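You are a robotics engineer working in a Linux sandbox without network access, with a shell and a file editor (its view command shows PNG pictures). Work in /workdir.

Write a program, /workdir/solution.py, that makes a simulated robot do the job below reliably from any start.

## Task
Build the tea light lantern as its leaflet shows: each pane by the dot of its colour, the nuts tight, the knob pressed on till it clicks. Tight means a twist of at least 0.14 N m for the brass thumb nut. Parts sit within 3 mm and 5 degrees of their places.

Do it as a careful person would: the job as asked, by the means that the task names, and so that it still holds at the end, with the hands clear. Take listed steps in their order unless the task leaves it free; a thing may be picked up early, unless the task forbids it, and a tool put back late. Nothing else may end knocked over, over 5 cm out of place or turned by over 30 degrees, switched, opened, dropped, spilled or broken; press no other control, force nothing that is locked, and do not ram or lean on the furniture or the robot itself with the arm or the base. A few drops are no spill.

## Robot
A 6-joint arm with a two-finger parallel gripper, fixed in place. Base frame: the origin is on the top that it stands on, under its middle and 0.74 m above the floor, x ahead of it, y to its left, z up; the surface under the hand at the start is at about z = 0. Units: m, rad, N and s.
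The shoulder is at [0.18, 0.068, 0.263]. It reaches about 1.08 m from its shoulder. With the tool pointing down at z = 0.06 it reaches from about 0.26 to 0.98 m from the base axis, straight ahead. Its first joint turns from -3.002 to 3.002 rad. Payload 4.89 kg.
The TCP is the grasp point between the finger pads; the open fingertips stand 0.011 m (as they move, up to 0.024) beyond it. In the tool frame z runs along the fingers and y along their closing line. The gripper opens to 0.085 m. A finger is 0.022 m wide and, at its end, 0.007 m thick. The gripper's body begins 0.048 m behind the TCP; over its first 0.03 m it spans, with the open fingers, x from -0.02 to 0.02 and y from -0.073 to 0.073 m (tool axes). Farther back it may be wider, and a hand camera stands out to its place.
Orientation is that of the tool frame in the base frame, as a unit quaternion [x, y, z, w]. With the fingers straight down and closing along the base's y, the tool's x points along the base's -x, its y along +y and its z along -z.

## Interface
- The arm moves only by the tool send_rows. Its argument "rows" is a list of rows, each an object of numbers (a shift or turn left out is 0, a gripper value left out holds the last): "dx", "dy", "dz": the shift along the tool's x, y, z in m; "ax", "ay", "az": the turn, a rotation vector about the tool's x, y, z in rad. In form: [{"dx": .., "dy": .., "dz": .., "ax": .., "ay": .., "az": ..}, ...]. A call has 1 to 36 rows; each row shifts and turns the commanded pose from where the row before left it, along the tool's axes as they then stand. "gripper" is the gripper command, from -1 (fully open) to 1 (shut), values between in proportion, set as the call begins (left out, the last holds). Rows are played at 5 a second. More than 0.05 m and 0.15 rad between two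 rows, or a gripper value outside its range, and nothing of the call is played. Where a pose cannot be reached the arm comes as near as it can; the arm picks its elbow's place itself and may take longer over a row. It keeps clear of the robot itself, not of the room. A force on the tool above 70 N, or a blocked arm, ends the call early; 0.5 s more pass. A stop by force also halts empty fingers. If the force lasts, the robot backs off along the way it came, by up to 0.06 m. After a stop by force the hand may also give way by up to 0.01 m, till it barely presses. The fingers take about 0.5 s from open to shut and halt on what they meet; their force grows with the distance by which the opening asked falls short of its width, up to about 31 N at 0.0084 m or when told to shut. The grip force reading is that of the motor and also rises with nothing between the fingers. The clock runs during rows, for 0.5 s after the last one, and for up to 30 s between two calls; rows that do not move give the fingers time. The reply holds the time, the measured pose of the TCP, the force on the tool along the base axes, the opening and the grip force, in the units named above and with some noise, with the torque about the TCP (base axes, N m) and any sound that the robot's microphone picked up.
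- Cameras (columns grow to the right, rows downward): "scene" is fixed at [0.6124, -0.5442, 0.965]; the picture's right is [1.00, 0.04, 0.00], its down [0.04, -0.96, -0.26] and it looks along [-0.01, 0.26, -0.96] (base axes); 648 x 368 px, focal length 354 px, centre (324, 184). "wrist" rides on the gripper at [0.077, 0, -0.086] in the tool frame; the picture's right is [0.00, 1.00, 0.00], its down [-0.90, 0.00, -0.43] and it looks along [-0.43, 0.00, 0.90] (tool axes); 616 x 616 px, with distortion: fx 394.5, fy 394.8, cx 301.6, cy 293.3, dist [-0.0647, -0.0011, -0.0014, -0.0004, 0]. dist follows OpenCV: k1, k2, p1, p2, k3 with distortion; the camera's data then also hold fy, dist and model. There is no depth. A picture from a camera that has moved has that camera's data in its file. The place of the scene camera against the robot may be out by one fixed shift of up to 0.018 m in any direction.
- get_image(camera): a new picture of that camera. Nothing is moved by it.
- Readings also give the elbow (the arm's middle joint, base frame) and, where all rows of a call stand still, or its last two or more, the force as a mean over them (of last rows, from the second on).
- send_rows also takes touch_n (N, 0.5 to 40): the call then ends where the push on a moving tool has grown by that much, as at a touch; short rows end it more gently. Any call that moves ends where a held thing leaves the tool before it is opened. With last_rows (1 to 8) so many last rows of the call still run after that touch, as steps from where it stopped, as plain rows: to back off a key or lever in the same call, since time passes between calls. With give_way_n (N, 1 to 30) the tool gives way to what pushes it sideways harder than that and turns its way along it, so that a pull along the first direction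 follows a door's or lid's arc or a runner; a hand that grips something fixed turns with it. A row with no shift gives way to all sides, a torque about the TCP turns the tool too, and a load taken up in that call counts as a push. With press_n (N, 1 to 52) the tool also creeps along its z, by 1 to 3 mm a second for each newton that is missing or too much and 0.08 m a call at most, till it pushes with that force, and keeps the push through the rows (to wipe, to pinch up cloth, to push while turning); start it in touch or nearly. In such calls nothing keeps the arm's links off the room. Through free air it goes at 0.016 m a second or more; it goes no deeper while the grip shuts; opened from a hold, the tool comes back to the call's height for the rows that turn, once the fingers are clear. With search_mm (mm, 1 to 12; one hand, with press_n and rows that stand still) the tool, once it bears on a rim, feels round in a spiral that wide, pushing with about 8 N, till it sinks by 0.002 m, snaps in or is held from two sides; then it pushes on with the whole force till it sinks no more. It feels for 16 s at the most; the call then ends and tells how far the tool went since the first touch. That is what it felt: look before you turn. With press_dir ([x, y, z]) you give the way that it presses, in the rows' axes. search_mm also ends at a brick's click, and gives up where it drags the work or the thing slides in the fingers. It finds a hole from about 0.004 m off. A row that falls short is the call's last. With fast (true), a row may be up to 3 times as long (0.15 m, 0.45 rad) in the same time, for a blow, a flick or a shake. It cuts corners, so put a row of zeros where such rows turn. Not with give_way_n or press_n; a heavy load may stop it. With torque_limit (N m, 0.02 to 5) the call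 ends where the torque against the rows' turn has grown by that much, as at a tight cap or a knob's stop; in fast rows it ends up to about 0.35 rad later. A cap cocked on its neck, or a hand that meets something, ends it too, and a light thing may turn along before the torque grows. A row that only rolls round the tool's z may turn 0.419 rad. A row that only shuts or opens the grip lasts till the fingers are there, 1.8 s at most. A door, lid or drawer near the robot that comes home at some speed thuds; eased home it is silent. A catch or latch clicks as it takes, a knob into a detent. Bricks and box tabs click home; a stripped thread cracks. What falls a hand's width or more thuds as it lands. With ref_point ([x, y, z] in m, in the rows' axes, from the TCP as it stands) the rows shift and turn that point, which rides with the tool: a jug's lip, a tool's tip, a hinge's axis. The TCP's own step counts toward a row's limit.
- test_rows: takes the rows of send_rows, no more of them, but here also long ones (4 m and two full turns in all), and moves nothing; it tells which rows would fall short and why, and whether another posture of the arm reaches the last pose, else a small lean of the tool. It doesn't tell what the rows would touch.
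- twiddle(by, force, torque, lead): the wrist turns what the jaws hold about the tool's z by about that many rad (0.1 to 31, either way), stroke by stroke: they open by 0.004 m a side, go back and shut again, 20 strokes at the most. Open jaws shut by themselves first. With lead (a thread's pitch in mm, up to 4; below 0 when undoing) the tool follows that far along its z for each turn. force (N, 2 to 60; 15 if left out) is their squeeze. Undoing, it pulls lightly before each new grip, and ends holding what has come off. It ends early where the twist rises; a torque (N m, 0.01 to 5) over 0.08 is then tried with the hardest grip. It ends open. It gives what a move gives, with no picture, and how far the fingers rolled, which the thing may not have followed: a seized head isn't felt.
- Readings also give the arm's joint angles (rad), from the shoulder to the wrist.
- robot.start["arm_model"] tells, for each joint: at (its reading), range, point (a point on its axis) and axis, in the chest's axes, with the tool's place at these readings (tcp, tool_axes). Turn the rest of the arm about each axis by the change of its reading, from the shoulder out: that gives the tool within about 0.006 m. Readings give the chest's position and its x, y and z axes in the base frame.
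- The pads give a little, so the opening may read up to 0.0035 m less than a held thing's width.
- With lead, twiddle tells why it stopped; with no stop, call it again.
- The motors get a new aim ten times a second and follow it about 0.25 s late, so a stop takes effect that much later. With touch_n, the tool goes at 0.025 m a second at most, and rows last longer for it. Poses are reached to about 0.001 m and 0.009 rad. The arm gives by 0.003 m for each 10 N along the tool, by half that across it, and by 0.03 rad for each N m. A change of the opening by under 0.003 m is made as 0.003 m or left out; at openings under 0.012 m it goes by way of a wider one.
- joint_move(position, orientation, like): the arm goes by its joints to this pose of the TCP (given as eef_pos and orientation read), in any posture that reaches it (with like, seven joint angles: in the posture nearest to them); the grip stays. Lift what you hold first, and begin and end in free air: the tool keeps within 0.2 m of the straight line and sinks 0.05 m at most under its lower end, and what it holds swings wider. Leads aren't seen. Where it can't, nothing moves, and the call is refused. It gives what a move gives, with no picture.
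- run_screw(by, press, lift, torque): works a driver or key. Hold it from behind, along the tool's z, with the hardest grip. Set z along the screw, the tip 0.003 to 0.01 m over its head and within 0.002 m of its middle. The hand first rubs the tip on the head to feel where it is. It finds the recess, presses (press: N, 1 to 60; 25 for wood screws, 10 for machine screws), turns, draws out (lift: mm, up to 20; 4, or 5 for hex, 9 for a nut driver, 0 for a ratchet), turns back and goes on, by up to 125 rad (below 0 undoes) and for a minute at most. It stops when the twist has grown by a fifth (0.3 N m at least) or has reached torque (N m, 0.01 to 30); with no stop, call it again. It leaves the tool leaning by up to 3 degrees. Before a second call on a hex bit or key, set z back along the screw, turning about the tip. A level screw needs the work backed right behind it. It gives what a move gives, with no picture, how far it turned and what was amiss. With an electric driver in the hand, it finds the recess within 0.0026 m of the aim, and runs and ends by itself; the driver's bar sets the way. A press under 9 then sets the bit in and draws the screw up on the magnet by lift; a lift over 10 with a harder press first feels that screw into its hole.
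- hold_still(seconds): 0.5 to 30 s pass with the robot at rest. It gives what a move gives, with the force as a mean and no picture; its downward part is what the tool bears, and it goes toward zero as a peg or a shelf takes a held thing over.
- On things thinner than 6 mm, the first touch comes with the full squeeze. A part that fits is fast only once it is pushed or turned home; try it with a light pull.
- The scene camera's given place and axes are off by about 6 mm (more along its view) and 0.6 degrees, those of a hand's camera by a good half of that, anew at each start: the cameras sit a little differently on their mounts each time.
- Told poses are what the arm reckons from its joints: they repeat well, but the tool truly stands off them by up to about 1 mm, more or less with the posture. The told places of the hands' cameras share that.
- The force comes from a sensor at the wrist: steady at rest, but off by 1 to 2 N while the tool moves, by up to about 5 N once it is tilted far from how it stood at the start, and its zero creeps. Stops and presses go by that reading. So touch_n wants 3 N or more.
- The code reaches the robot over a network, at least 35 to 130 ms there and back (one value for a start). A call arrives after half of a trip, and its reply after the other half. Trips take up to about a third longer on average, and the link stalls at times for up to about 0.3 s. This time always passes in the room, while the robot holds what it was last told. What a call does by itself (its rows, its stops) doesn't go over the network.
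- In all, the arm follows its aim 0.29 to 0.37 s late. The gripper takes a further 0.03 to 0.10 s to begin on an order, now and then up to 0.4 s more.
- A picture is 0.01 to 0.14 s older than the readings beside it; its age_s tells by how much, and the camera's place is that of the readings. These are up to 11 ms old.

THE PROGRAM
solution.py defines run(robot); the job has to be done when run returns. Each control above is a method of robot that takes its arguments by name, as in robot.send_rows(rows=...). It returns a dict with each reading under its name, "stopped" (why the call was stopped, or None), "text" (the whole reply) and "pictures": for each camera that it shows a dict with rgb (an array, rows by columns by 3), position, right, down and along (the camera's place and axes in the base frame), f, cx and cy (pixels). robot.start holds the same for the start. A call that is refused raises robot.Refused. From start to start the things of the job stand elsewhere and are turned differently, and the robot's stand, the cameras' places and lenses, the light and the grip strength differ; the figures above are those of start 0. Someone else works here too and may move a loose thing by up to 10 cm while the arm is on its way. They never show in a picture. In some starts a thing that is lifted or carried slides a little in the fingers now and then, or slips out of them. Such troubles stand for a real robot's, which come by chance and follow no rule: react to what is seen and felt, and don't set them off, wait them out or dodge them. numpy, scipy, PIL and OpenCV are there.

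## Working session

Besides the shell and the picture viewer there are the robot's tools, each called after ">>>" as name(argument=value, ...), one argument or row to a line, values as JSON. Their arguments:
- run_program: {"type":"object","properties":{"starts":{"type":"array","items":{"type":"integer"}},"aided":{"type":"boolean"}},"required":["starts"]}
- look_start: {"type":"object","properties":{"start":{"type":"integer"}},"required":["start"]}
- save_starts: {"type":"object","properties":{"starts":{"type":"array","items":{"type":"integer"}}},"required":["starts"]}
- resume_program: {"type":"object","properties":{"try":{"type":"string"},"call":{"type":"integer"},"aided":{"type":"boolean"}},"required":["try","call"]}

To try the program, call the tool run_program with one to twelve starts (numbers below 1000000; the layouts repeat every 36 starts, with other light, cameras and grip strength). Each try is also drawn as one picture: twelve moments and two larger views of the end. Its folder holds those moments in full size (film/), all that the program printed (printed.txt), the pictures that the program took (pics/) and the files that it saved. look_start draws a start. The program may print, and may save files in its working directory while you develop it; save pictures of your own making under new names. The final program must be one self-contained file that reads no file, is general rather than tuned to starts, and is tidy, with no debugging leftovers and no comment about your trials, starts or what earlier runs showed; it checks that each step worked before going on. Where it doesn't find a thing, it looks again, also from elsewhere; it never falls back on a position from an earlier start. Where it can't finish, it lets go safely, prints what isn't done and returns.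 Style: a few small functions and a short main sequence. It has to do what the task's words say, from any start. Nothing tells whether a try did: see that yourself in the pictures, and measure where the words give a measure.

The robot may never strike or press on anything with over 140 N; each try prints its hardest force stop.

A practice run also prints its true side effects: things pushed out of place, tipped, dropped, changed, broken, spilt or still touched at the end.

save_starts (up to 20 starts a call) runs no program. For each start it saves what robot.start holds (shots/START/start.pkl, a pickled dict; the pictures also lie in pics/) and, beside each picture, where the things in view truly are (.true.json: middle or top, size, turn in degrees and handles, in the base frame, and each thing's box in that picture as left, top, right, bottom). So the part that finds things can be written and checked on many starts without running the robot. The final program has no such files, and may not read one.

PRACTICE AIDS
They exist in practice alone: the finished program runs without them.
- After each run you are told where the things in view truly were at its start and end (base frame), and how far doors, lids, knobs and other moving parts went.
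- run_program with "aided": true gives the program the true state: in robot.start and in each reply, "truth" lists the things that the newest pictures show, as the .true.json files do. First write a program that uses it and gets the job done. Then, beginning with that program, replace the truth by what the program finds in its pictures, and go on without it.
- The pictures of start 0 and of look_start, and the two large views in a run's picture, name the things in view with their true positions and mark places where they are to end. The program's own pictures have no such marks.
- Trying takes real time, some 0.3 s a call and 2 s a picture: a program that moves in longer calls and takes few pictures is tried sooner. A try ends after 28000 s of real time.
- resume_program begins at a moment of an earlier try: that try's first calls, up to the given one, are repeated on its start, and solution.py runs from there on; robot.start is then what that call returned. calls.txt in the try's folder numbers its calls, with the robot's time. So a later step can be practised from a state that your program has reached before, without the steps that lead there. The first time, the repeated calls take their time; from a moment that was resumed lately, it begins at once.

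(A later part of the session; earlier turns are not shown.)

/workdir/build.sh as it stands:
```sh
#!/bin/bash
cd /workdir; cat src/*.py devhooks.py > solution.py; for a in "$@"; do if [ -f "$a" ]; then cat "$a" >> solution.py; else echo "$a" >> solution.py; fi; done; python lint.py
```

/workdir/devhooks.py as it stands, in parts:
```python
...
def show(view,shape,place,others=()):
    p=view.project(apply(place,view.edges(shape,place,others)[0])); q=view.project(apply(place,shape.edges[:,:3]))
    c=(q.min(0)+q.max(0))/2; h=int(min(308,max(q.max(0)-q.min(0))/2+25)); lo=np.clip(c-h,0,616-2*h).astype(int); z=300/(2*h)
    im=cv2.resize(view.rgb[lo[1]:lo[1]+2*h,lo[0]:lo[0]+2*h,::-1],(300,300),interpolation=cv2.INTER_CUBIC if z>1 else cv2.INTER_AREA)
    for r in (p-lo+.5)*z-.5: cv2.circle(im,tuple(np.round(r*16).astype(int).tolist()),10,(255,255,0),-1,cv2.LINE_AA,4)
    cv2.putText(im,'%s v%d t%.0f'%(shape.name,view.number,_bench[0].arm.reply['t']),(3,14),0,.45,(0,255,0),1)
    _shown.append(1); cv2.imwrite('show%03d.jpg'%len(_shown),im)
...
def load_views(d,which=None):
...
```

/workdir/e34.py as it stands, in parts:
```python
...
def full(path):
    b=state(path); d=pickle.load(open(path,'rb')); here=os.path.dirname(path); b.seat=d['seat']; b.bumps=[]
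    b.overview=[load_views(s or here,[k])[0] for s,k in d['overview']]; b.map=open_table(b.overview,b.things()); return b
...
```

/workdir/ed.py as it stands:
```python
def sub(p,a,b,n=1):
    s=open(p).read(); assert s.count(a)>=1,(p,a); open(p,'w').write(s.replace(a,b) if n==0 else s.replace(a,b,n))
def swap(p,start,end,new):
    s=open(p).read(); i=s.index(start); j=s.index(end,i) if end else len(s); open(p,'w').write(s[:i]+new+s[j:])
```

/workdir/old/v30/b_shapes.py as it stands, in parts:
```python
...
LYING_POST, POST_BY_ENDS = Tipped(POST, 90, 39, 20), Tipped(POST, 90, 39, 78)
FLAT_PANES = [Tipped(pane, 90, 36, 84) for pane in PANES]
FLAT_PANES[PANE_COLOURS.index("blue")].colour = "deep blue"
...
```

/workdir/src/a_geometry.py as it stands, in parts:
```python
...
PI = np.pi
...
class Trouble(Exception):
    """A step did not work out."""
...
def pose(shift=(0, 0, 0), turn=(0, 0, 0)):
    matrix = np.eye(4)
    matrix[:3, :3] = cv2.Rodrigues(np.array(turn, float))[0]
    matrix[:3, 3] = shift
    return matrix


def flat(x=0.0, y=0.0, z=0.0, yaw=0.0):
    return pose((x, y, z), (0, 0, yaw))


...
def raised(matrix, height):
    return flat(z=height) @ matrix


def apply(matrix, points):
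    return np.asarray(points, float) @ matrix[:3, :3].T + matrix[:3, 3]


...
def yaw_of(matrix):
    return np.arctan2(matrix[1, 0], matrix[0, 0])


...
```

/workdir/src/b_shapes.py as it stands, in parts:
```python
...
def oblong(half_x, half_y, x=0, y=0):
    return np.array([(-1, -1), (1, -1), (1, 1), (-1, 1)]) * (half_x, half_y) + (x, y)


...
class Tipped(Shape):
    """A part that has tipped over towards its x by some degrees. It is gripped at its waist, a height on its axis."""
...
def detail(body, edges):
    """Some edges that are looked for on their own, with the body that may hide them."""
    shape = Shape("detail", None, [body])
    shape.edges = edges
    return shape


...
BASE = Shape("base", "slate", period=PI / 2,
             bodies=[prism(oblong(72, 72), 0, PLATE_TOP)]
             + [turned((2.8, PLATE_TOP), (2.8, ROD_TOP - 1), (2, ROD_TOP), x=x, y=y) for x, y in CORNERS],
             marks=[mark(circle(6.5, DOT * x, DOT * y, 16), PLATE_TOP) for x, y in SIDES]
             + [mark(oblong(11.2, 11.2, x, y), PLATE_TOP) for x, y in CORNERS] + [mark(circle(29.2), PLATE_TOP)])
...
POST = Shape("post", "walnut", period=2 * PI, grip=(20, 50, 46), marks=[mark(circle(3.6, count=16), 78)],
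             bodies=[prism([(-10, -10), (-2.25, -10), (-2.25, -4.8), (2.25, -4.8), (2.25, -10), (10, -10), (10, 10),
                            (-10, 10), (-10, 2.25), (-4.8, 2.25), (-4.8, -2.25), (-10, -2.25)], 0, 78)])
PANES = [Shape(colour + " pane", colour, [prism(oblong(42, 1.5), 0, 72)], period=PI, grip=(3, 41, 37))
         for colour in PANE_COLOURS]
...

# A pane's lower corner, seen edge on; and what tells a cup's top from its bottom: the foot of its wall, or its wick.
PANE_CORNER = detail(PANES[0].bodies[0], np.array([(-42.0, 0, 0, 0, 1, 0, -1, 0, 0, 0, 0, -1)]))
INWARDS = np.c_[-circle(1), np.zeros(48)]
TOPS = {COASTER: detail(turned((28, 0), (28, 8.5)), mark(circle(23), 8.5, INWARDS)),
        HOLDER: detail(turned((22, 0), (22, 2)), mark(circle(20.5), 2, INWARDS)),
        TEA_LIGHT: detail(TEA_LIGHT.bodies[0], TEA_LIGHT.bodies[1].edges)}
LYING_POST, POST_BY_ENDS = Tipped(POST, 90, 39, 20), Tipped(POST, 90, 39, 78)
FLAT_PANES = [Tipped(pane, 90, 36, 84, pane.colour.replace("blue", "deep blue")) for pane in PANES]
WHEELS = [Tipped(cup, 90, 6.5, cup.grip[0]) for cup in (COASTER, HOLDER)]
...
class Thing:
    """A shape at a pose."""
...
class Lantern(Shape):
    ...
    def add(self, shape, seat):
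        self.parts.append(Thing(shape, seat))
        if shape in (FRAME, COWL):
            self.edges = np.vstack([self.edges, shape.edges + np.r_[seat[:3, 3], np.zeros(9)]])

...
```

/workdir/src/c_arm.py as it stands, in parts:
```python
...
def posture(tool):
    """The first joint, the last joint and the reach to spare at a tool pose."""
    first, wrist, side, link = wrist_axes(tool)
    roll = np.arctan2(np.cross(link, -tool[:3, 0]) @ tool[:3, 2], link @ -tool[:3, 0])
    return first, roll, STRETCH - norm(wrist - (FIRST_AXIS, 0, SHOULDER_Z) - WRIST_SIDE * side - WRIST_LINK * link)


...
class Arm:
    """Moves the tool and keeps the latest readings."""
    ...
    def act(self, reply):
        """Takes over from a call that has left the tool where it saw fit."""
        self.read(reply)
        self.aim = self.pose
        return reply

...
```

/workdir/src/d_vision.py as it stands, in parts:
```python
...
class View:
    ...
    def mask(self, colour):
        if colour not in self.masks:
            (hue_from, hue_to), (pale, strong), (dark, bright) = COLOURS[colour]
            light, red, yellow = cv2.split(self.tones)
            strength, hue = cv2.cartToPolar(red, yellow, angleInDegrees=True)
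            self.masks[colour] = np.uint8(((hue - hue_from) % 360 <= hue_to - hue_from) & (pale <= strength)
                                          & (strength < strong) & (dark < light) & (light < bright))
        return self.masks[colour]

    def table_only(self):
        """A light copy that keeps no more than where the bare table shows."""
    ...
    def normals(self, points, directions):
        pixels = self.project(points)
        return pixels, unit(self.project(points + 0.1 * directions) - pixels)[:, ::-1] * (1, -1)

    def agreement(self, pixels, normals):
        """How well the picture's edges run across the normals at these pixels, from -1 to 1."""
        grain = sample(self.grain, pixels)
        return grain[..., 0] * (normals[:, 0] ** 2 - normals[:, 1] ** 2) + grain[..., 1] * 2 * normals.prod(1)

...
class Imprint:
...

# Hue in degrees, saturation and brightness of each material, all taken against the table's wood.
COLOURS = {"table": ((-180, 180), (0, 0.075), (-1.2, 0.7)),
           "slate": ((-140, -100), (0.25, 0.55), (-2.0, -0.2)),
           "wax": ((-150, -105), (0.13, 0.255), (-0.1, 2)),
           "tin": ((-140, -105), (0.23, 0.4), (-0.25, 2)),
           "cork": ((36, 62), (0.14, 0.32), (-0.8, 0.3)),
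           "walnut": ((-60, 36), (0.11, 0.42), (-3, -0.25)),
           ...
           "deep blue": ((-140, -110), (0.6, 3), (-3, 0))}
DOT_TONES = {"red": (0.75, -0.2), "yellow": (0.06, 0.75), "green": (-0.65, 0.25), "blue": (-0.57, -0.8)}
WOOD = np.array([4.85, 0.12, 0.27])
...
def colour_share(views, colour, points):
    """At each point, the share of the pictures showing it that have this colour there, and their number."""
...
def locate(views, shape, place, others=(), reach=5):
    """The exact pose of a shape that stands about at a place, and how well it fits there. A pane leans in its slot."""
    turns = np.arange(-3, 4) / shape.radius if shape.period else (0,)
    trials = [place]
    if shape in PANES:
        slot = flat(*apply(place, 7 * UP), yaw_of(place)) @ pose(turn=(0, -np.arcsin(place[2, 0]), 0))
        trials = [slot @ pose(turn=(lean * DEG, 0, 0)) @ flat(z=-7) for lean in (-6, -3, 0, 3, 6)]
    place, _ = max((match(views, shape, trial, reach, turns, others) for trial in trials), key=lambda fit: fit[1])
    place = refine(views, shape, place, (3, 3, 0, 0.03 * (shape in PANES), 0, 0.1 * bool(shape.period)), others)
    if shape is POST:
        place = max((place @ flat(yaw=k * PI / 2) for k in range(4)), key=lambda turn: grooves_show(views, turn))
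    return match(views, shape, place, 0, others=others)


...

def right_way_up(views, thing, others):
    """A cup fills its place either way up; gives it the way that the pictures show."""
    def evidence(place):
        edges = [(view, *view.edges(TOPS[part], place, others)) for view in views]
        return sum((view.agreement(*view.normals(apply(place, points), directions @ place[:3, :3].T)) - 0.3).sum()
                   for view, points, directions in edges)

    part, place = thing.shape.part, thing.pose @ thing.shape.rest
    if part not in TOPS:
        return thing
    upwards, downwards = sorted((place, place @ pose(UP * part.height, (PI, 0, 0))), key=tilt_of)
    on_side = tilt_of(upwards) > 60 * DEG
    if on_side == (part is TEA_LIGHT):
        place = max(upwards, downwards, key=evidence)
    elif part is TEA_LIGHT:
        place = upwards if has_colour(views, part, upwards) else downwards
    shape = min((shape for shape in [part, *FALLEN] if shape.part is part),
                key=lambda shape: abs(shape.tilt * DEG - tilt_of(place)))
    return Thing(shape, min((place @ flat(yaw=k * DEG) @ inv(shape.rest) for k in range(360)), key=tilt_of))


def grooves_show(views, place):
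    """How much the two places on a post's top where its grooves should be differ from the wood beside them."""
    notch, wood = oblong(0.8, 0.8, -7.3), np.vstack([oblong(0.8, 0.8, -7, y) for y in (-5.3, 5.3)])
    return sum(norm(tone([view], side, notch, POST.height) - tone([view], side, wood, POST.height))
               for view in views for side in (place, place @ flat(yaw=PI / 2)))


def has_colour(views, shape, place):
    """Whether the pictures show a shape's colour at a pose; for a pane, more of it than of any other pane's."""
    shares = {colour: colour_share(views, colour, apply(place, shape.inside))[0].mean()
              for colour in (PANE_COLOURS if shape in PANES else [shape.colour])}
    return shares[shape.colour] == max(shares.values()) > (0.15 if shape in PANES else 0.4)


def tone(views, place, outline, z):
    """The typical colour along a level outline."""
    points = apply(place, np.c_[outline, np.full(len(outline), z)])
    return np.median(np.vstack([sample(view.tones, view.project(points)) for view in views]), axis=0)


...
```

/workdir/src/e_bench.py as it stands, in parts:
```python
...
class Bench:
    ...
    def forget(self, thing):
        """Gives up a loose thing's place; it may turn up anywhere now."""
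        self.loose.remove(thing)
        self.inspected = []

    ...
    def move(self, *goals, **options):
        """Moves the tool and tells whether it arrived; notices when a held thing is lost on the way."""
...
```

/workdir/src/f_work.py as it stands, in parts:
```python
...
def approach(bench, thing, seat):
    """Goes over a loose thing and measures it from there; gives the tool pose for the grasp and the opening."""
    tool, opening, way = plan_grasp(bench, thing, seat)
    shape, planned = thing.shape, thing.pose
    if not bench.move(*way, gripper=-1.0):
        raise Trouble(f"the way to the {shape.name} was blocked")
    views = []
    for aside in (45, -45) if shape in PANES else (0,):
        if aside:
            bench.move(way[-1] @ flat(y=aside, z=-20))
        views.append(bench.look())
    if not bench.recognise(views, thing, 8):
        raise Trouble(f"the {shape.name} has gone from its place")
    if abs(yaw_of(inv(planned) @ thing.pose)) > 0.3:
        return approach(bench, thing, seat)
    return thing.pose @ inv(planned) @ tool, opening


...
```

```bash
cd /workdir && cat > ed1.py <<'E'
from ed import *
sub('src/b_shapes.py','''INWARDS = np.c_[''','''GROOVES = detail(POST.bodies[0], np.array([edge for edge in POST.bodies[0].edges
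                                           if abs(max(edge[:2])) < 2.3 and edge[2] > 50]))
INWARDS = np.c_[''')
sub('src/b_shapes.py',"# A pane's lower corner, seen edge on; and what tells a cup's top from its bottom: the foot of its wall, or its wick.",
 "# A pane's lower corner, seen edge on; the upper lips of a post's grooves;\n# and what tells a cup's top from its bottom: the foot of its wall, or its wick.")
sub('src/b_shapes.py','''Tipped(pane, 90, 36, 84, pane.colour.replace("blue", "deep blue"))''','Tipped(pane, 90, 36, 84)')
swap('src/d_vision.py','def right_way_up(','    part, place = thing.shape.part','''def evidence(views, shape, place, others):
    """Grows with each edge of a shape that the pictures show at a pose, and falls with each that they do not."""
    edges = [(view, *view.edges(shape, place, others)) for view in views]
    return sum((view.agreement(*view.normals(apply(place, points), directions @ place[:3, :3].T)) - 0.3).sum()
               for view, points, directions in edges)


def right_way_up(views, thing, others):
    """A cup fills its place either way up; gives it the way that the pictures show."""
''')
sub('src/d_vision.py','max(upwards, downwards, key=evidence)','max(upwards, downwards, key=lambda way: evidence(views, TOPS[part], way, others))')
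swap('src/d_vision.py','def grooves_show(','def has_colour(','''def grooves_turn(views, place, others):
    """A post's pose in the quarter turn in which the pictures show its grooves.

    They show by their lips and as notches in its top; a rod that stands before the top is no notch.
    """
    def notch_shows(view, side):
        notch, wood = oblong(0.8, 0.8, -7.3), np.vstack([oblong(0.8, 0.8, -7, y) for y in (-5.3, 5.3)])
        rod = colour_share([view], "brass", apply(side, np.c_[notch, np.full(4, POST.height)]))[0].max()
        return norm(tone([view], side, notch, POST.height) - tone([view], side, wood, POST.height)) * (1 - rod)

    turns = [place @ flat(yaw=k * PI / 2) for k in range(4)]
    notches = [sum(notch_shows(view, turn) for view in views) for turn in turns]
    lips = [evidence(views, GROOVES, turn, others) / 12 for turn in turns]
    global SCORES; SCORES = np.add(notches, np.roll(notches, -1)) + lips  # dev
    return turns[np.argmax(np.add(notches, np.roll(notches, -1)) + lips)]


''')
sub('src/d_vision.py','place = max((place @ flat(yaw=k * PI / 2) for k in range(4)), key=lambda turn: grooves_show(views, turn))','place = grooves_turn(views, place, others)')
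swap('src/d_vision.py','COLOURS = {"table"','DOT_TONES','''COLOURS = [("table", (-180, 180), (0, 0.075), (-1.2, 0.7)),
           ("slate", (-140, -100), (0.25, 0.55), (-2.0, -0.2)),
           ("wax", (-150, -105), (0.13, 0.255), (-0.1, 2)),
           ("tin", (-140, -105), (0.23, 0.4), (-0.25, 2)),
           ("cork", (36, 62), (0.14, 0.32), (-0.8, 0.3)),
           ("walnut", (-60, 36), (0.11, 0.42), (-3, -0.25)),
           ("copper", (15, 45), (0.33, 1.0), (-3, 2)),
           ("brass", (66, 115), (0.25, 3), (-3, 2)),
           ("red", (-35, 36), (0.38, 3), (-3, 2)),
           ("yellow", (68, 98), (0.47, 3), (-3, 2)),
           ("green", (98, 205), (0.22, 3), (-3, 0)),
           ("green", (85, 98), (0.3, 0.47), (-3, -0.5)),
           ("blue", (-116, -55), (0.22, 3), (-3, 0)),
           ("blue", (-140, -110), (0.6, 3), (-3, 0))]
''')
sub('src/d_vision.py',"all taken against the table's wood.","all taken against the table's wood.\n# The panes let the ground show through, so that some of them take two ranges.")
swap('src/d_vision.py',"            (hue_from, hue_to), (pale","        return self.masks[colour]",'''            light, red, yellow = cv2.split(self.tones)
            strength, hue = cv2.cartToPolar(red, yellow, angleInDegrees=True)
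            self.masks[colour] = np.uint8(np.any([
                ((hue - hue_from) % 360 <= hue_to - hue_from) & (pale <= strength) & (strength < strong)
                & (dark < light) & (light < bright)
                for name, (hue_from, hue_to), (pale, strong), (dark, bright) in COLOURS if name == colour], axis=0))
''')
sub('src/f_work.py','''    if abs(yaw_of(inv(planned) @ thing.pose)) > 0.3:
''','''    if shape in PANES and not has_colour(views, shape, thing.pose):
        bench.forget(thing)
        raise Trouble(f"what stands there is not the {shape.name}")
    if abs(yaw_of(inv(planned) @ thing.pose)) > 0.3:
''')
E
cp -r src old/v34; cat ed.py; python ed1.py; cat > e42.py <<'E'
from dev import *
import dev
from multiprocessing import Pool
R=pickle.load(open('grooves.pkl','rb'))
def one(s):
    out=[]; L={r[2]:r for r in R if r[1]==s}
    for v in load_views('runs/034_start'+s,set(L)):
        kind,s,k,g,q=L[v.number]
        grooves_turn([v],q,[Thing(BASE,v.lantern.pose)])
        out.append((kind,s,k,g,dev.SCORES))
    return out
if __name__=='__main__':
    print(len(GROOVES.edges))
    with Pool(2) as p: Q=sum(p.map(one,sorted({r[1] for r in R})),[])
    for kind in ('above','round','shut','seated'):
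        L=sorted([r for r in Q if r[0]==kind],key=lambda r:r[4][0]-r[4][1:].max())
        print(kind,len(L),'median margin',np.median([r[4][0]-r[4][1:].max() for r in L]))
        for r in L[:5]: print('  ',r[1],r[2],r[3],r[4])
E
python e42.py
```

```text
def sub(p,a,b,n=1):
    s=open(p).read(); assert s.count(a)>=1,(p,a); open(p,'w').write(s.replace(a,b) if n==0 else s.replace(a,b,n))
def swap(p,start,end,new):
    s=open(p).read(); i=s.index(start); j=s.index(end,i) if end else len(s); open(p,'w').write(s[:i]+new+s[j:])
123
above 49 median margin 1.337154145435634
   72 52 [2.06 1.03 1.28 2.31] [1.39 0.09 1.86 2.93]
   72 66 [1.82 0.61 0.16 1.37] [ 2.03  0.63 -0.3   1.19]
   79 34 [1.64 1.4  0.27 0.51] [ 1.93  1.05 -0.21  0.57]
   72 34 [2.07 1.06 0.13 1.14] [ 2.85  1.24 -0.1   1.79]
   81 43 [1.71 1.37 0.1  0.44] [ 2.01  0.95 -0.57  0.66]
round 49 median margin 1.0154991979045684
   72 53 [2.18 1.32 0.72 1.57] [1.01 0.05 1.39 2.46]
   83 32 [0.5  0.36 0.08 0.22] [ 1.42  0.19 -0.18  0.86]
   77 41 [1.2  0.87 0.18 0.51] [ 1.91  0.93 -0.24  1.24]
   80 35 [1.17 0.73 0.21 0.64] [ 2.18  0.63 -0.05  1.5 ]
   73 35 [1.31 0.67 0.24 0.88] [ 1.77  0.97 -0.62  0.33]
shut 49 median margin 1.0586137410343008
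   72 54 [2.2  1.31 0.58 1.47] [ 1.08 -0.06  1.34  2.34]
   81 51 [1.34 1.24 0.28 0.38] [1.86 1.25 0.11 0.77]
   83 33 [1.1  0.85 0.2  0.46] [ 1.8   0.71 -0.09  1.09]
   80 54 [1.48 0.6  0.15 1.03] [ 2.17  1.43 -0.23  0.76]
   79 54 [1.38 0.42 0.18 1.14] [ 2.18  1.41 -0.04  1.12]
seated 48 median margin 1.0154899582611596
   72 57 [1.86 1.11 0.99 1.73] [0.91 0.15 1.47 2.61]
   74 57 [1.86 1.23 0.2  0.83] [ 1.21  1.18 -0.22  0.09]
   76 54 [1.8  1.18 0.25 0.88] [ 1.28  1.08 -0.27  0.18]
   75 55 [2.17 1.28 0.21 1.1 ] [ 1.31  1.07 -0.26  0.12]
   81 60 [1.97 0.89 0.19 1.27] [ 1.34  0.1  -0.22  1.07]
```

```bash
cd /workdir && python - <<'E'
from ed import *
sub('src/d_vision.py','''        return norm(tone([view], side, notch, POST.height) - tone([view], side, wood, POST.height)) * (1 - rod)''','''        contrast = norm(tone([view], side, notch, POST.height) - tone([view], side, wood, POST.height))
        return (contrast - 0.6) * (1 - rod)''')
E
python e42.py | sed 's/\[[^]]*\] \[/[/'
```

```text
123
above 49 median margin 1.3371540858309894
   72 52 [ 0.79 -0.51  0.66  1.73]
   72 66 [ 0.83 -0.57 -1.5  -0.01]
   79 34 [ 0.73 -0.15 -1.41 -0.63]
   72 34 [ 1.65  0.04 -1.3   0.59]
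   81 43 [ 0.81 -0.25 -1.77 -0.54]
round 49 median margin 1.0154992575092132
   72 53 [ 0.41 -0.55  0.19  1.26]
   83 32 [ 0.22 -1.01 -1.38 -0.34]
   77 41 [ 0.71 -0.27 -1.44  0.04]
   80 35 [ 0.98 -0.57 -1.25  0.3 ]
   73 35 [ 0.57 -0.23 -1.82 -0.87]
shut 49 median margin 1.058613830441268
   72 54 [ 0.48 -0.66  0.14  1.14]
   81 51 [ 0.66  0.05 -1.09 -0.43]
   83 33 [ 0.6  -0.49 -1.29 -0.11]
   80 54 [ 0.97  0.23 -1.43 -0.44]
   79 54 [ 0.98  0.21 -1.24 -0.08]
seated 48 median margin 1.0260398978749914
   72 57 [ 0.31 -0.45  0.27  1.41]
   74 57 [ 0.61 -0.02 -1.42 -0.51]
   76 60 [ 1.15  0.48 -0.36  0.4 ]
   76 54 [ 0.68 -0.12 -1.47 -0.42]
   75 55 [ 0.71 -0.13 -1.46 -0.48]
```

```bash
cd /workdir && sed -n '/CHECKPOINT 3/,/SLIP/p' runs/034_start72/log.txt | grep -E "lower|hold |SL" | cut -c1-120 | head -40; for s in 77 78 80 81 82; do echo == $s; grep -B3 -A12 SLID runs/034_start$s/log.txt | grep -E "lower|hold |SL|left|seat" | cut -c1-110|head -9; done
```

```text
 210 grasp post 0 [427.2 -249.9 74.0] posture [-0.90 0.16 484.3] lean 0.00 way 3 opening 38 hold x 0.00
 225   hold moved [-0.00 0.14 0.00] [0.06 0.00 0.04] 0.43
 232   hold [-1.12 0.14 18.4] [0.08 -1.31 0.01] 0.74 gap 20.20
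 232   SLID
 235   hold [0.04 -0.08 -0.23] [0.06 0.02 0.01] 0.82 gap 20.20
 238   lower 108 False foot [48.0 48.4 116.3] [-1.50 0.10 0.30]
 243   lower 108 True foot [47.2 49.3 107.6] [-1.40 -0.10 0.00]
 245   lower 23.00 False foot [46.9 48.1 91.7] [-2.40 -1.70 -2.70]
 247   lower 11.00 False foot [46.8 47.7 91.3] [-1.20 -0.60 -0.60]
 252   lower 108 True foot [48.6 47.4 108.3] [-1.70 0.00 0.00]
 254   lower 23.00 False foot [47.8 46.2 95.3] [-1.00 -1.30 -2.10]
 256   lower 11.00 False foot [47.9 46.4 95.0] [-1.20 -0.50 -0.40]
 257   hold [-0.20 0.12 -0.01] [-0.03 -0.16 0.03] 0.80 gap 20.20
 263   lower 108 True foot [49.0 47.2 108.2] [-1.00 0.00 -0.10]
 265   lower 23.00 False foot [48.1 47.0 94.8] [-0.80 -1.90 -2.30]
 267   lower 11.00 False foot [48.1 47.0 94.5] [-0.80 -0.80 -0.80]
 271   lower 108 False foot [46.9 47.7 116.1] [-0.70 0.40 -0.50]
 276   lower 108 True foot [49.6 47.9 109.2] [-1.50 0.00 -0.70]
 277   lower 23.00 False foot [48.7 48.0 97.4] [-1.30 -1.50 -0.50]
 279   lower 11.00 False foot [48.7 47.4 96.7] [-1.20 -0.60 -1.00]
 280   hold [3.24 -0.15 -0.89] [0.12 2.39 -0.00] 0.79 gap 20.20
 280   SLID
 285   lower 108 False foot [49.8 49.2 115.5] [-1.40 -0.30 -0.20]
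 289   lower 108 False foot [48.5 49.8 115.8] [-1.10 0.30 0.10]
 294   lower 108 True foot [46.6 49.2 108.8] [-1.40 0.60 -0.40]
 296   lower 23.00 False foot [45.2 49.4 81.9] [-1.50 -0.10 -0.90]
 300   lower 11.00 False foot [44.6 49.3 73.7] [-3.20 -1.90 -0.70]
 302   hold [0.22 -0.90 2.71] [0.62 0.13 -0.05] 0.73 gap 20.20
 302   SLID
 307   lower 108 True foot [46.5 47.2 107.3] [-1.40 0.30 -0.20]
 310   lower 23.00 False foot [45.8 49.0 68.5] [-1.40 0.50 -1.40]
 316 SLIP post at [179.1 8.80 45.1] 15.00 13.70 0.20
== 77
 356   hold moved [0.03 0.94 0.01] [0.12 0.00 0.41] 0.43
 358   seat [48.0 -48.0 17.0] -90.00
 361   hold [-4.25 0.12 1.92] [-0.16 -3.96 0.06] 0.87 gap 19.90
 361   SLID
 364   hold [0.20 0.02 -0.01] [-0.04 0.17 0.07] 0.91 gap 19.90
 370   lower 108 True foot [48.2 -47.4 108.4] [0.50 0.30 0.60]
 376   lower 23.00 True foot [47.9 -47.8 21.8] [0.10 -0.30 1.00]
 379   lower 11.00 False foot [47.7 -47.7 15.3] [-0.40 0.50 1.30]
 382   left True [-0.65 -0.68 0.00] 0.55 True
== 78
 378   hold moved [0.05 -0.01 -0.00] [0.00 0.08 0.26] 0.39
 380   seat [-48.0 48.0 17.0] 90.00
 384   hold [4.30 -0.07 1.90] [0.03 4.16 0.03] 0.79 gap 20.10
 384   SLID
 388   hold [-0.04 0.00 -0.03] [0.01 -0.06 -0.02] 0.83 gap 20.10
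 393   lower 108 True foot [-48.4 48.0 107.7] [1.10 -1.70 0.60]
 398   lower 23.00 False foot [-48.8 47.4 49.9] [1.10 -0.80 -0.50]
 407   lower 11.00 True foot [-49.2 47.4 15.9] [1.40 3.00 10.6]
 412   left True [-0.13 0.93 0.00] 0.43 True
== 80
 839   hold moved [0.14 -0.16 -0.00] [0.03 -0.01 -0.00] 0.33
 841   seat [-48.0 -48.0 111.0] -74.65
 844   hold [1.71 0.06 -1.74] [-0.03 0.98 -0.00] 0.60 gap 21.70
 844   SLID
 847   hold [0.79 0.04 -0.44] [0.01 1.43 -0.00] 0.61 gap 21.70
 850   lower 112.00 True foot [-48.3 -48.0 112.3] [1.10 0.30 -0.10]
 850   lower 117.00 True foot [-48.3 -48.0 112.3] [1.10 0.30 -0.10]
 851   lower 105.00 False foot [-48.3 -48.0 111.2] [0.40 0.40 0.50]
1008   left True [-1.41 0.49 0.00] 0.50 True
== 81
1049   hold moved [0.18 0.51 0.00] [-0.06 0.21 0.00] 0.32
1051   seat [-48.0 -48.0 111.0] -105.23
1053   hold [1.32 0.01 -1.33] [0.00 1.39 -0.01] 0.64 gap 21.10
1053   SLID
1057   hold [0.61 -0.02 -0.57] [0.00 0.61 -0.00] 0.70 gap 21.10
1061   lower 112.00 False foot [-48.8 -48.1 112.3] [-0.30 -2.50 -0.10]
1216   left True [-0.96 -0.92 0.00] 0.53 True
1216 grasp nut 0 [499.2 695.6 29.0] posture [0.84 0.06 100.3] lean 0.00 way 3 opening 40 hold x 0.00
== 82
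 375   hold moved [-0.07 0.35 0.00] [0.13 -0.00 -0.08] 0.45
 376   seat [48.0 -48.0 17.0] -90.00
 379   hold [-2.29 0.14 10.9] [-0.11 -2.26 -0.02] 0.85 gap 20.10
 379   SLID
 382   hold [0.11 -0.03 0.02] [0.01 0.08 -0.01] 0.88 gap 20.10
 386   lower 108 True foot [47.8 -48.1 107.7] [0.20 0.10 -0.50]
 391   lower 23.00 False foot [47.9 -48.1 37.7] [0.70 0.10 -0.50]
 397   lower 11.00 False foot [47.6 -48.0 15.6] [4.00 -2.00 -0.20]
 401   left True [-0.58 -0.32 0.00] 0.61 True
```

```bash
cd /workdir && sed -n 676,688p runs/034_start83/calls.txt; cat > x_nut.py <<'E'

def run(robot):
    arm=Arm(robot); z0=arm.pose[2,3]
    def say(tag): print(tag,(arm.pose[:3,3]-(0,0,z0)).round(2),'roll %.2f'%posture(arm.pose)[1],arm.reply['ft_force'],arm.reply['ft_torque'],round(arm.gap,1),(arm.reply['stopped'] or '')[:50],arm.sounds)
    def pull():
        a=arm.aim; ok=arm.move(raised(arm.aim,4),step=1,touch_n=4); say('pull free=%s'%ok); return ok
    say('start')
    for k in range(3):
        arm.act(robot.send_rows(rows=[{"az":0.3}]*3+[{"dz":0.0}],press_n=4)); say('turned')
        if not pull(): break
        arm.move(raised(arm.aim,-8),step=1,touch_n=4); say('down')
    r=arm.act(robot.twiddle(by=5,force=15,torque=0.2,lead=1)); say('twiddle %.2f'%r['fingers rolled'])
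E
./build.sh x_nut.py
```

```text
676 1234.1 s get_image
677 1235.7 s send_rows
678 1235.8 s test_rows
679 1235.9 s test_rows
680 1238.6 s send_rows
681 1238.8 s get_image
682 1240.0 s send_rows
683 1242.3 s send_rows
684 1242.4 s get_image
685 1243.7 s send_rows
686 1246.0 s send_rows
687 1266.3 s twiddle
688 1268.5 s twiddle
unused []
```

>>> resume_program(
  try="034_start83",
  call=686,
)

```text
start 83: the program ran to its end; ended at 1277 s after 3 calls; force stops 0; side effects: none; picture: runs/035_start83/film.png
truly, at the start (base frame, m): slate lantern base middle [0.7, -0.396, 0.056], turned -45.0 degrees; cork coaster middle [0.513, -0.44, 0.007], turned -57.0 degrees; tea light holder middle [0.558, -0.515, 0.007], turned 161.0 degrees; white tea light middle [0.665, -0.222, 0.014], turned -2.0 degrees; grooved post middle [0.522, -0.073, 0.039], turned -28.0 degrees; grooved post middle [0.448, -0.331, 0.039], turned -16.0 degrees; grooved post middle [0.542, -0.244, 0.039], turned -36.0 degrees; grooved post middle [0.731, -0.177, 0.039], turned 6.0 degrees; red pane middle [0.931, -0.528, 0.042], turned -37.0 degrees; yellow pane middle [0.88, -0.594, 0.042], turned -37.0 degrees; green pane middle [0.955, -0.496, 0.042], turned -37.0 degrees; blue pane middle [0.904, -0.563, 0.042], turned -37.0 degrees; top frame middle [0.603, -0.132, 0.017], turned -46.0 degrees; copper vent cowl middle [0.754, -0.261, 0.025], turned -34.0 degrees; brass thumb nut middle [0.757, -0.588, 0.009], turned 49.0 degrees; brass thumb nut middle [0.839, -0.483, 0.009], turned -56.0 degrees
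truly, at the end (base frame, m): slate lantern base middle [0.699, -0.395, 0.056], turned -45.0 degrees; cork coaster middle [0.699, -0.395, 0.023], turned -57.0 degrees; white tea light middle [0.699, -0.395, 0.042], turned -32.0 degrees; grooved post middle [0.766, -0.395, 0.056], turned -43.0 degrees; grooved post middle [0.698, -0.463, 0.056], turned -135.0 degrees; grooved post middle [0.63, -0.394, 0.056], turned 134.0 degrees; grooved post middle [0.699, -0.328, 0.056], turned 45.0 degrees; red pane middle [0.664, -0.428, 0.057], turned -46.0 degrees; yellow pane middle [0.732, -0.43, 0.057], turned 44.0 degrees; green pane middle [0.732, -0.361, 0.057], turned -46.0 degrees; blue pane middle [0.665, -0.361, 0.057], turned 44.0 degrees; top frame middle [0.699, -0.395, 0.1], turned -46.0 degrees; copper vent cowl middle [0.754, -0.261, 0.025], turned -34.0 degrees; brass thumb nut middle [0.757, -0.588, 0.009], turned 49.0 degrees; brass thumb nut middle [0.631, -0.394, 0.119], turned -80.0 degrees; brass thumb nut middle [0.698, -0.463, 0.114], turned 125.0 degrees
start [ 630.4 -394.1    0. ] roll 0.00 [-1.3, 0.0, -1.5] [0.12, -0.02, -0.01] 22.0 stopped in row 5: the force on the tool changed by 
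turned [ 6.309e+02 -3.939e+02 -2.000e-01] roll 0.91 [-1.3, 0.8, 4.2] [0.18, 0.02, 0.02] 22.0  
pull free=False [ 6.309e+02 -3.939e+02 -2.000e-01] roll 0.90 [-0.3, -0.3, 0.0] [0.12, -0.02, -0.03] 22.0 stopped in row 4: the force on the tool changed by 
twiddle 4.99 [ 630.5 -394.5   -1. ] roll -0.40 [0.1, -1.0, 0.2] [0.17, -0.01, -0.02] 32.5
```

```bash
cd /workdir && cat > x_nut.py <<'E'

def run(robot):
    np.set_printoptions(suppress=True)
    arm=Arm(robot); z0=arm.pose[2,3]
    def say(tag): print(tag,(arm.pose[:3,3]-(0,0,z0)).round(2),'roll %.2f'%posture(arm.pose)[1],arm.reply['ft_force'],arm.reply['ft_torque'],round(arm.gap,1),(arm.reply['stopped'] or '')[:50],arm.sounds)
    def pull():
        a=arm.aim; ok=arm.move(raised(arm.aim,4),step=1,touch_n=4); say('pull free=%s'%ok); return ok
    say('start'); home=arm.aim
    pull()
    for dx in (2.5,2.0,1.5,1.0,0.5):
        arm.move(raised(home,5)@flat(dx,0)); arm.move(raised(arm.aim,-10),step=1,touch_n=4); say('down %.1f'%dx)
        arm.act(robot.send_rows(rows=[{"az":0.3}]*3+[{"dz":0.0}],press_n=4)); say('turned')
        if not pull(): break
    r=arm.act(robot.twiddle(by=5,force=15,torque=0.2,lead=1)); say('twiddle %.2f'%r['fingers rolled'])
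E
./build.sh x_nut.py
```

```text
unused []
```

>>> resume_program(
  try="034_start83",
  call=686,
)

```text
start 83: the program ran to its end; ended at 1281 s after 6 calls; force stops 0; side effects: none; picture: runs/036_start83/film.png
truly, at the start (base frame, m): slate lantern base middle [0.7, -0.396, 0.056], turned -45.0 degrees; cork coaster middle [0.513, -0.44, 0.007], turned -57.0 degrees; tea light holder middle [0.558, -0.515, 0.007], turned 161.0 degrees; white tea light middle [0.665, -0.222, 0.014], turned -2.0 degrees; grooved post middle [0.522, -0.073, 0.039], turned -28.0 degrees; grooved post middle [0.448, -0.331, 0.039], turned -16.0 degrees; grooved post middle [0.542, -0.244, 0.039], turned -36.0 degrees; grooved post middle [0.731, -0.177, 0.039], turned 6.0 degrees; red pane middle [0.931, -0.528, 0.042], turned -37.0 degrees; yellow pane middle [0.88, -0.594, 0.042], turned -37.0 degrees; green pane middle [0.955, -0.496, 0.042], turned -37.0 degrees; blue pane middle [0.904, -0.563, 0.042], turned -37.0 degrees; top frame middle [0.603, -0.132, 0.017], turned -46.0 degrees; copper vent cowl middle [0.754, -0.261, 0.025], turned -34.0 degrees; brass thumb nut middle [0.757, -0.588, 0.009], turned 49.0 degrees; brass thumb nut middle [0.839, -0.483, 0.009], turned -56.0 degrees
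truly, at the end (base frame, m): slate lantern base middle [0.697, -0.395, 0.056], turned -46.0 degrees; cork coaster middle [0.698, -0.395, 0.023], turned -58.0 degrees; white tea light middle [0.698, -0.394, 0.042], turned -33.0 degrees; grooved post middle [0.765, -0.396, 0.056], turned -44.0 degrees; grooved post middle [0.695, -0.463, 0.056], turned -136.0 degrees; grooved post middle [0.629, -0.393, 0.056], turned 133.0 degrees; grooved post middle [0.699, -0.327, 0.056], turned 44.0 degrees; red pane middle [0.662, -0.427, 0.057], turned -47.0 degrees; yellow pane middle [0.73, -0.43, 0.057], turned 43.0 degrees; green pane middle [0.731, -0.361, 0.057], turned -46.0 degrees; blue pane middle [0.664, -0.361, 0.057], turned 43.0 degrees; top frame middle [0.697, -0.395, 0.1], turned -47.0 degrees; copper vent cowl middle [0.754, -0.261, 0.025], turned -34.0 degrees; brass thumb nut middle [0.757, -0.588, 0.009], turned 49.0 degrees; brass thumb nut middle [0.629, -0.393, 0.119], turned -79.0 degrees; brass thumb nut middle [0.695, -0.462, 0.114], turned 124.0 degrees
start [ 630.4 -394.1    0. ] roll 0.00 [-1.3, 0.0, -1.5] [0.12, -0.02, -0.01] 22.0 stopped in row 5: the force on the tool changed by 
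pull free=False [ 630.4 -394.2    0. ] roll 0.00 [0.0, -0.6, 0.2] [0.1, -0.04, -0.01] 22.0 stopped in row 4: the force on the tool changed by 
down 2.5 [ 628.6 -392.4    0.9] roll -0.00 [0.1, -0.9, 1.0] [0.16, -0.03, 0.01] 22.0 stopped in row 8: the force on the tool changed by 
turned [ 629.3 -392.1    0.2] roll 0.90 [0.7, -0.2, 2.9] [0.11, -0.06, 0.0] 22.0  
pull free=False [ 629.3 -392.1    0.2] roll 0.90 [-0.1, -0.6, -0.1] [0.11, -0.04, -0.02] 22.0 stopped in row 4: the force on the tool changed by 
twiddle 4.99 [ 628.9 -392.8   -1. ] roll -0.40 [0.0, -0.8, 0.7] [0.13, -0.05, -0.02] 32.5
```

```bash
cd /workdir && cat > x_nut.py <<'E'

def run(robot):
    np.set_printoptions(suppress=True)
    arm=Arm(robot); z0=arm.pose[2,3]
    def say(tag): print(tag,(arm.pose[:3,3]-(0,0,z0)).round(2),'roll %.2f'%posture(arm.pose)[1],arm.reply['ft_force'],arm.reply['ft_torque'],round(arm.gap,1),(arm.reply['stopped'] or '')[:50],arm.sounds)
    say('start')
    r=arm.act(robot.twiddle(by=20,force=15,torque=0.2,lead=1)); say('twiddle %.2f'%r['fingers rolled']); print(r['text'])
E
./build.sh x_nut.py
```

```text
unused []
```

>>> resume_program(
  try="034_start83",
  call=686,
)

```text
start 83: the program ran to its end; ended at 1266 s after 1 calls; force stops 0; side effects: none; picture: runs/037_start83/film.png
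truly, at the start (base frame, m): slate lantern base middle [0.7, -0.396, 0.056], turned -45.0 degrees; cork coaster middle [0.513, -0.44, 0.007], turned -57.0 degrees; tea light holder middle [0.558, -0.515, 0.007], turned 161.0 degrees; white tea light middle [0.665, -0.222, 0.014], turned -2.0 degrees; grooved post middle [0.522, -0.073, 0.039], turned -28.0 degrees; grooved post middle [0.448, -0.331, 0.039], turned -16.0 degrees; grooved post middle [0.542, -0.244, 0.039], turned -36.0 degrees; grooved post middle [0.731, -0.177, 0.039], turned 6.0 degrees; red pane middle [0.931, -0.528, 0.042], turned -37.0 degrees; yellow pane middle [0.88, -0.594, 0.042], turned -37.0 degrees; green pane middle [0.955, -0.496, 0.042], turned -37.0 degrees; blue pane middle [0.904, -0.563, 0.042], turned -37.0 degrees; top frame middle [0.603, -0.132, 0.017], turned -46.0 degrees; copper vent cowl middle [0.754, -0.261, 0.025], turned -34.0 degrees; brass thumb nut middle [0.757, -0.588, 0.009], turned 49.0 degrees; brass thumb nut middle [0.839, -0.483, 0.009], turned -56.0 degrees
truly, at the end (base frame, m): slate lantern base middle [0.699, -0.395, 0.056], turned -45.0 degrees; cork coaster middle [0.699, -0.395, 0.023], turned -57.0 degrees; white tea light middle [0.699, -0.395, 0.042], turned -32.0 degrees; grooved post middle [0.698, -0.463, 0.056], turned -135.0 degrees; grooved post middle [0.631, -0.394, 0.056], turned 134.0 degrees; grooved post middle [0.699, -0.328, 0.056], turned 45.0 degrees; red pane middle [0.663, -0.429, 0.057], turned -46.0 degrees; yellow pane middle [0.732, -0.43, 0.057], turned 44.0 degrees; green pane middle [0.732, -0.361, 0.057], turned -45.0 degrees; blue pane middle [0.665, -0.361, 0.057], turned 44.0 degrees; top frame middle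 [0.699, -0.395, 0.1], turned -46.0 degrees; copper vent cowl middle [0.754, -0.261, 0.025], turned -34.0 degrees; brass thumb nut middle [0.757, -0.588, 0.009], turned 49.0 degrees; brass thumb nut middle [0.698, -0.463, 0.114], turned 125.0 degrees; brass thumb nut middle [0.699, -0.327, 0.114], turned 42.0 degrees; wooden knob middle [0.86, -0.323, 0.013], turned -166.0 degrees
start [ 630.4 -394.1    0. ] roll 0.00 [-1.3, 0.0, -1.5] [0.12, -0.02, -0.01] 22.0 stopped in row 5: the force on the tool changed by 
twiddle 2.62 [ 630.2 -394.1    0.2] roll -0.52 [-0.2, -0.9, 0.4] [0.13, -0.06, -0.02] 0.0 the grip shut on nothing 
t: 1266.3
eef_pos: [0.6302, -0.3941, 0.1402]
orientation: [0.139, 0.99, 0.003, -0.001]
ft_force: [-0.2, -0.9, 0.4]
mean force: [-0.11, -0.84, 0.45]
ft_torque: [0.13, -0.06, -0.02]
finger_gap: 0.0
grasp_force: 19.5
joint angles: [-0.801, 0.646, 0.0, 1.518, 2.161, 1.567, -0.52]
elbow: [0.2431, -0.1788, 0.602]
chest position: [0.0002, -0.0002, 0.263]
chest axes: [[1.0, 0.0, 0.0], [0.0, 1.0, 0.0], [0.0, 0.0, 1.0]]
fingers rolled: 2.618
strokes: 2
stopped: the grip shut on nothing
```

```bash
cd /workdir && cat > x_nut.py <<'E'

def run(robot):
    np.set_printoptions(suppress=True)
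    arm=Arm(robot); z0=arm.pose[2,3]
    def say(tag): print(tag,(arm.pose[:3,3]-(0,0,z0)).round(2),'roll %.2f'%posture(arm.pose)[1],arm.reply['ft_force'],arm.reply['ft_torque'],round(arm.gap,1),(arm.reply['stopped'] or '')[:50],arm.sounds)
    say('start')
    for k in range(5):
        r=arm.act(robot.twiddle(by=0.52,force=15,torque=0.2,lead=1)); say('twiddle %.2f'%r['fingers rolled'])
        robot.get_image(camera='wrist')
    r=arm.act(robot.twiddle(by=4,force=15,torque=0.2,lead=1)); say('twiddle %.2f'%r['fingers rolled'])
E
cat > x_nut2.py <<'E'

def run(robot):
    np.set_printoptions(suppress=True)
    arm=Arm(robot); z0=arm.pose[2,3]
    def say(tag): print(tag,(arm.pose[:3,3]-(0,0,z0)).round(2),'roll %.2f'%posture(arm.pose)[1],arm.reply['ft_force'],arm.reply['ft_torque'],round(arm.gap,1),(arm.reply['stopped'] or '')[:50],arm.sounds)
    say('start')
    for k in range(7):
        arm.act(robot.send_rows(rows=[{"az":0.375}]+[{"dz":0.0}]*3)); say('rolled')
    ok=arm.move(raised(arm.aim,4),step=1,touch_n=4); say('pull free=%s'%ok)
E
./build.sh x_nut2.py
```

```text
unused []
```

>>> resume_program(
  try="034_start83",
  call=686,
)

```text
start 83: the program ran to its end; ended at 1258 s after 8 calls; force stops 0; side effects: ln nut1 is still touched; picture: runs/038_start83/film.png
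truly, at the start (base frame, m): slate lantern base middle [0.7, -0.396, 0.056], turned -45.0 degrees; cork coaster middle [0.513, -0.44, 0.007], turned -57.0 degrees; tea light holder middle [0.558, -0.515, 0.007], turned 161.0 degrees; white tea light middle [0.665, -0.222, 0.014], turned -2.0 degrees; grooved post middle [0.522, -0.073, 0.039], turned -28.0 degrees; grooved post middle [0.448, -0.331, 0.039], turned -16.0 degrees; grooved post middle [0.542, -0.244, 0.039], turned -36.0 degrees; grooved post middle [0.731, -0.177, 0.039], turned 6.0 degrees; red pane middle [0.931, -0.528, 0.042], turned -37.0 degrees; yellow pane middle [0.88, -0.594, 0.042], turned -37.0 degrees; green pane middle [0.955, -0.496, 0.042], turned -37.0 degrees; blue pane middle [0.904, -0.563, 0.042], turned -37.0 degrees; top frame middle [0.603, -0.132, 0.017], turned -46.0 degrees; copper vent cowl middle [0.754, -0.261, 0.025], turned -34.0 degrees; brass thumb nut middle [0.757, -0.588, 0.009], turned 49.0 degrees; brass thumb nut middle [0.839, -0.483, 0.009], turned -56.0 degrees
truly, at the end (base frame, m): slate lantern base middle [0.698, -0.394, 0.056], turned -46.0 degrees; cork coaster middle [0.699, -0.394, 0.023], turned -58.0 degrees; tea light holder middle [0.699, -0.394, 0.032], turned 130.0 degrees; white tea light middle [0.699, -0.394, 0.042], turned -33.0 degrees; grooved post middle [0.697, -0.463, 0.056], turned -136.0 degrees; grooved post middle [0.63, -0.393, 0.056], turned 133.0 degrees; grooved post middle [0.699, -0.327, 0.056], turned 44.0 degrees; red pane middle [0.663, -0.427, 0.057], turned -46.0 degrees; green pane middle [0.732, -0.361, 0.057], turned -46.0 degrees; blue pane middle [0.665, -0.36, 0.057], turned 44.0 degrees; top frame middle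 [0.698, -0.395, 0.1], turned -46.0 degrees; copper vent cowl middle [0.754, -0.261, 0.025], turned -34.0 degrees; brass thumb nut middle [0.757, -0.588, 0.009], turned 49.0 degrees; brass thumb nut middle [0.63, -0.393, 0.12], turned 107.0 degrees; brass thumb nut middle [0.697, -0.462, 0.114], turned 124.0 degrees; brass thumb nut middle [0.699, -0.326, 0.114], turned 42.0 degrees
start [ 630.4 -394.1    0. ] roll 0.00 [-1.3, 0.0, -1.5] [0.12, -0.02, -0.01] 22.0 stopped in row 5: the force on the tool changed by 
rolled [ 630.5 -394.    -0.1] roll 0.38 [0.8, -0.5, -2.5] [0.11, -0.01, -0.02] 22.0  
rolled [ 630.7 -393.9   -0.2] roll 0.75 [0.6, -0.4, -2.2] [0.1, -0.1, -0.03] 22.0  
rolled [ 630.7 -393.8   -0.2] roll 1.13 [1.1, -0.9, -2.3] [0.12, -0.05, -0.01] 22.0  
rolled [ 630.9 -393.9   -0.3] roll 1.50 [0.9, -1.2, -2.2] [0.12, -0.01, -0.03] 22.0  
rolled [ 631.  -394.1   -0.3] roll 1.88 [0.4, -1.7, -2.6] [0.16, -0.07, -0.02] 22.0  
rolled [ 631.1 -394.2   -0.4] roll 2.25 [0.8, -2.0, -2.4] [0.13, 0.01, 0.0] 22.0  
rolled [ 630.9 -394.4   -0.2] roll 2.63 [2.3, -3.5, -3.1] [0.02, -0.11, -0.01] 22.0  
pull free=False [ 630.8 -393.4   -0.5] roll 2.63 [-0.7, 0.9, -0.1] [0.21, 0.03, -0.04] 22.0 stopped in row 4: the force on the tool changed by
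```

```bash
cd /workdir && ls runs/037_start83/film runs/037_start83; python -c "
import cv2,glob
for f in sorted(glob.glob('runs/037_start83/film/*'))[:3]: print(f,cv2.imread(f).shape)"
```

```text
runs/037_start83:
calls.txt
film
film.png
printed.txt
solution.py

runs/037_start83/film:
00_1244s.png
01_1244s.png
02_1244s.png
03_1244s.png
04_1244s.png
05_1244s.png
06_1266s.png
07_1266s.png
08_1266s.png
09_1266s.png
10_1266s.png
11_1266s.png
runs/037_start83/film/00_1244s.png (400, 640, 3)
runs/037_start83/film/01_1244s.png (400, 640, 3)
runs/037_start83/film/02_1244s.png (400, 640, 3)
```

View /workdir/runs/037_start83/film.png

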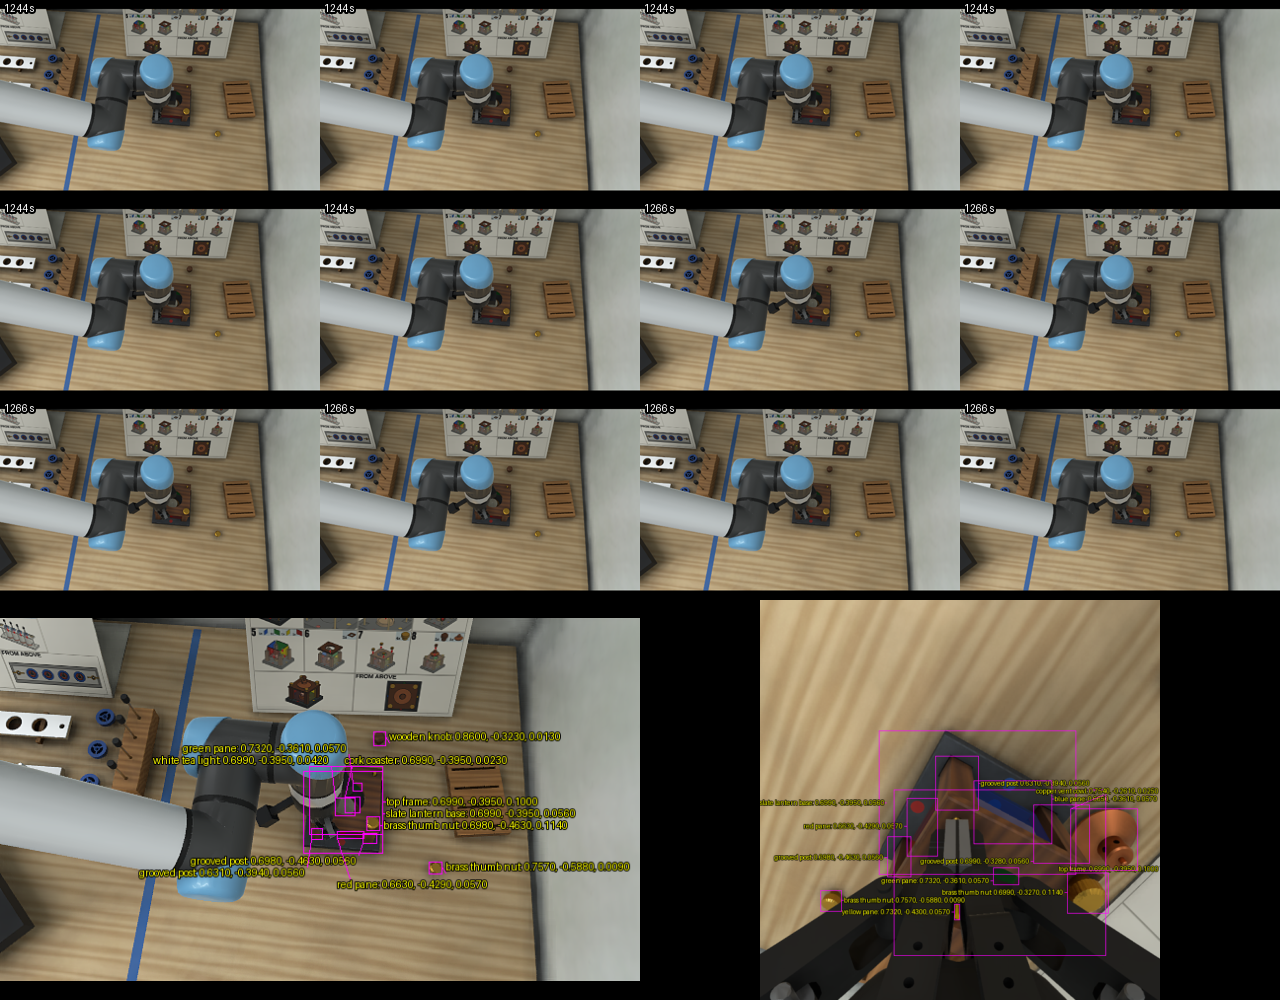

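```bash
cd /workdir && cat > x_nut.py <<'E'

def run(robot):
    np.set_printoptions(suppress=True)
    arm=Arm(robot); z0=arm.pose[2,3]
    def say(tag): print(tag,(arm.pose[:3,3]-(0,0,z0)).round(2),'roll %.2f'%posture(arm.pose)[1],arm.reply['ft_force'],arm.reply['ft_torque'],round(arm.gap,1),(arm.reply['stopped'] or '')[:50],arm.sounds,arm.reply['t'])
    say('start')
    r=arm.act(robot.twiddle(by=2.6,force=15,torque=0.2,lead=1)); say('twiddle %.2f'%r['fingers rolled'])
    robot.get_image(camera='wrist')
    for k in range(4):
        arm.move(arm.aim@flat(yaw=-0.78),turn_step=0.4); say('back'); robot.get_image(camera='wrist')
    r=arm.act(robot.twiddle(by=5,force=15,torque=0.2,lead=1)); say('twiddle %.2f'%r['fingers rolled'])
    robot.get_image(camera='wrist')
E
./build.sh x_nut.py
```

```text
unused []
```

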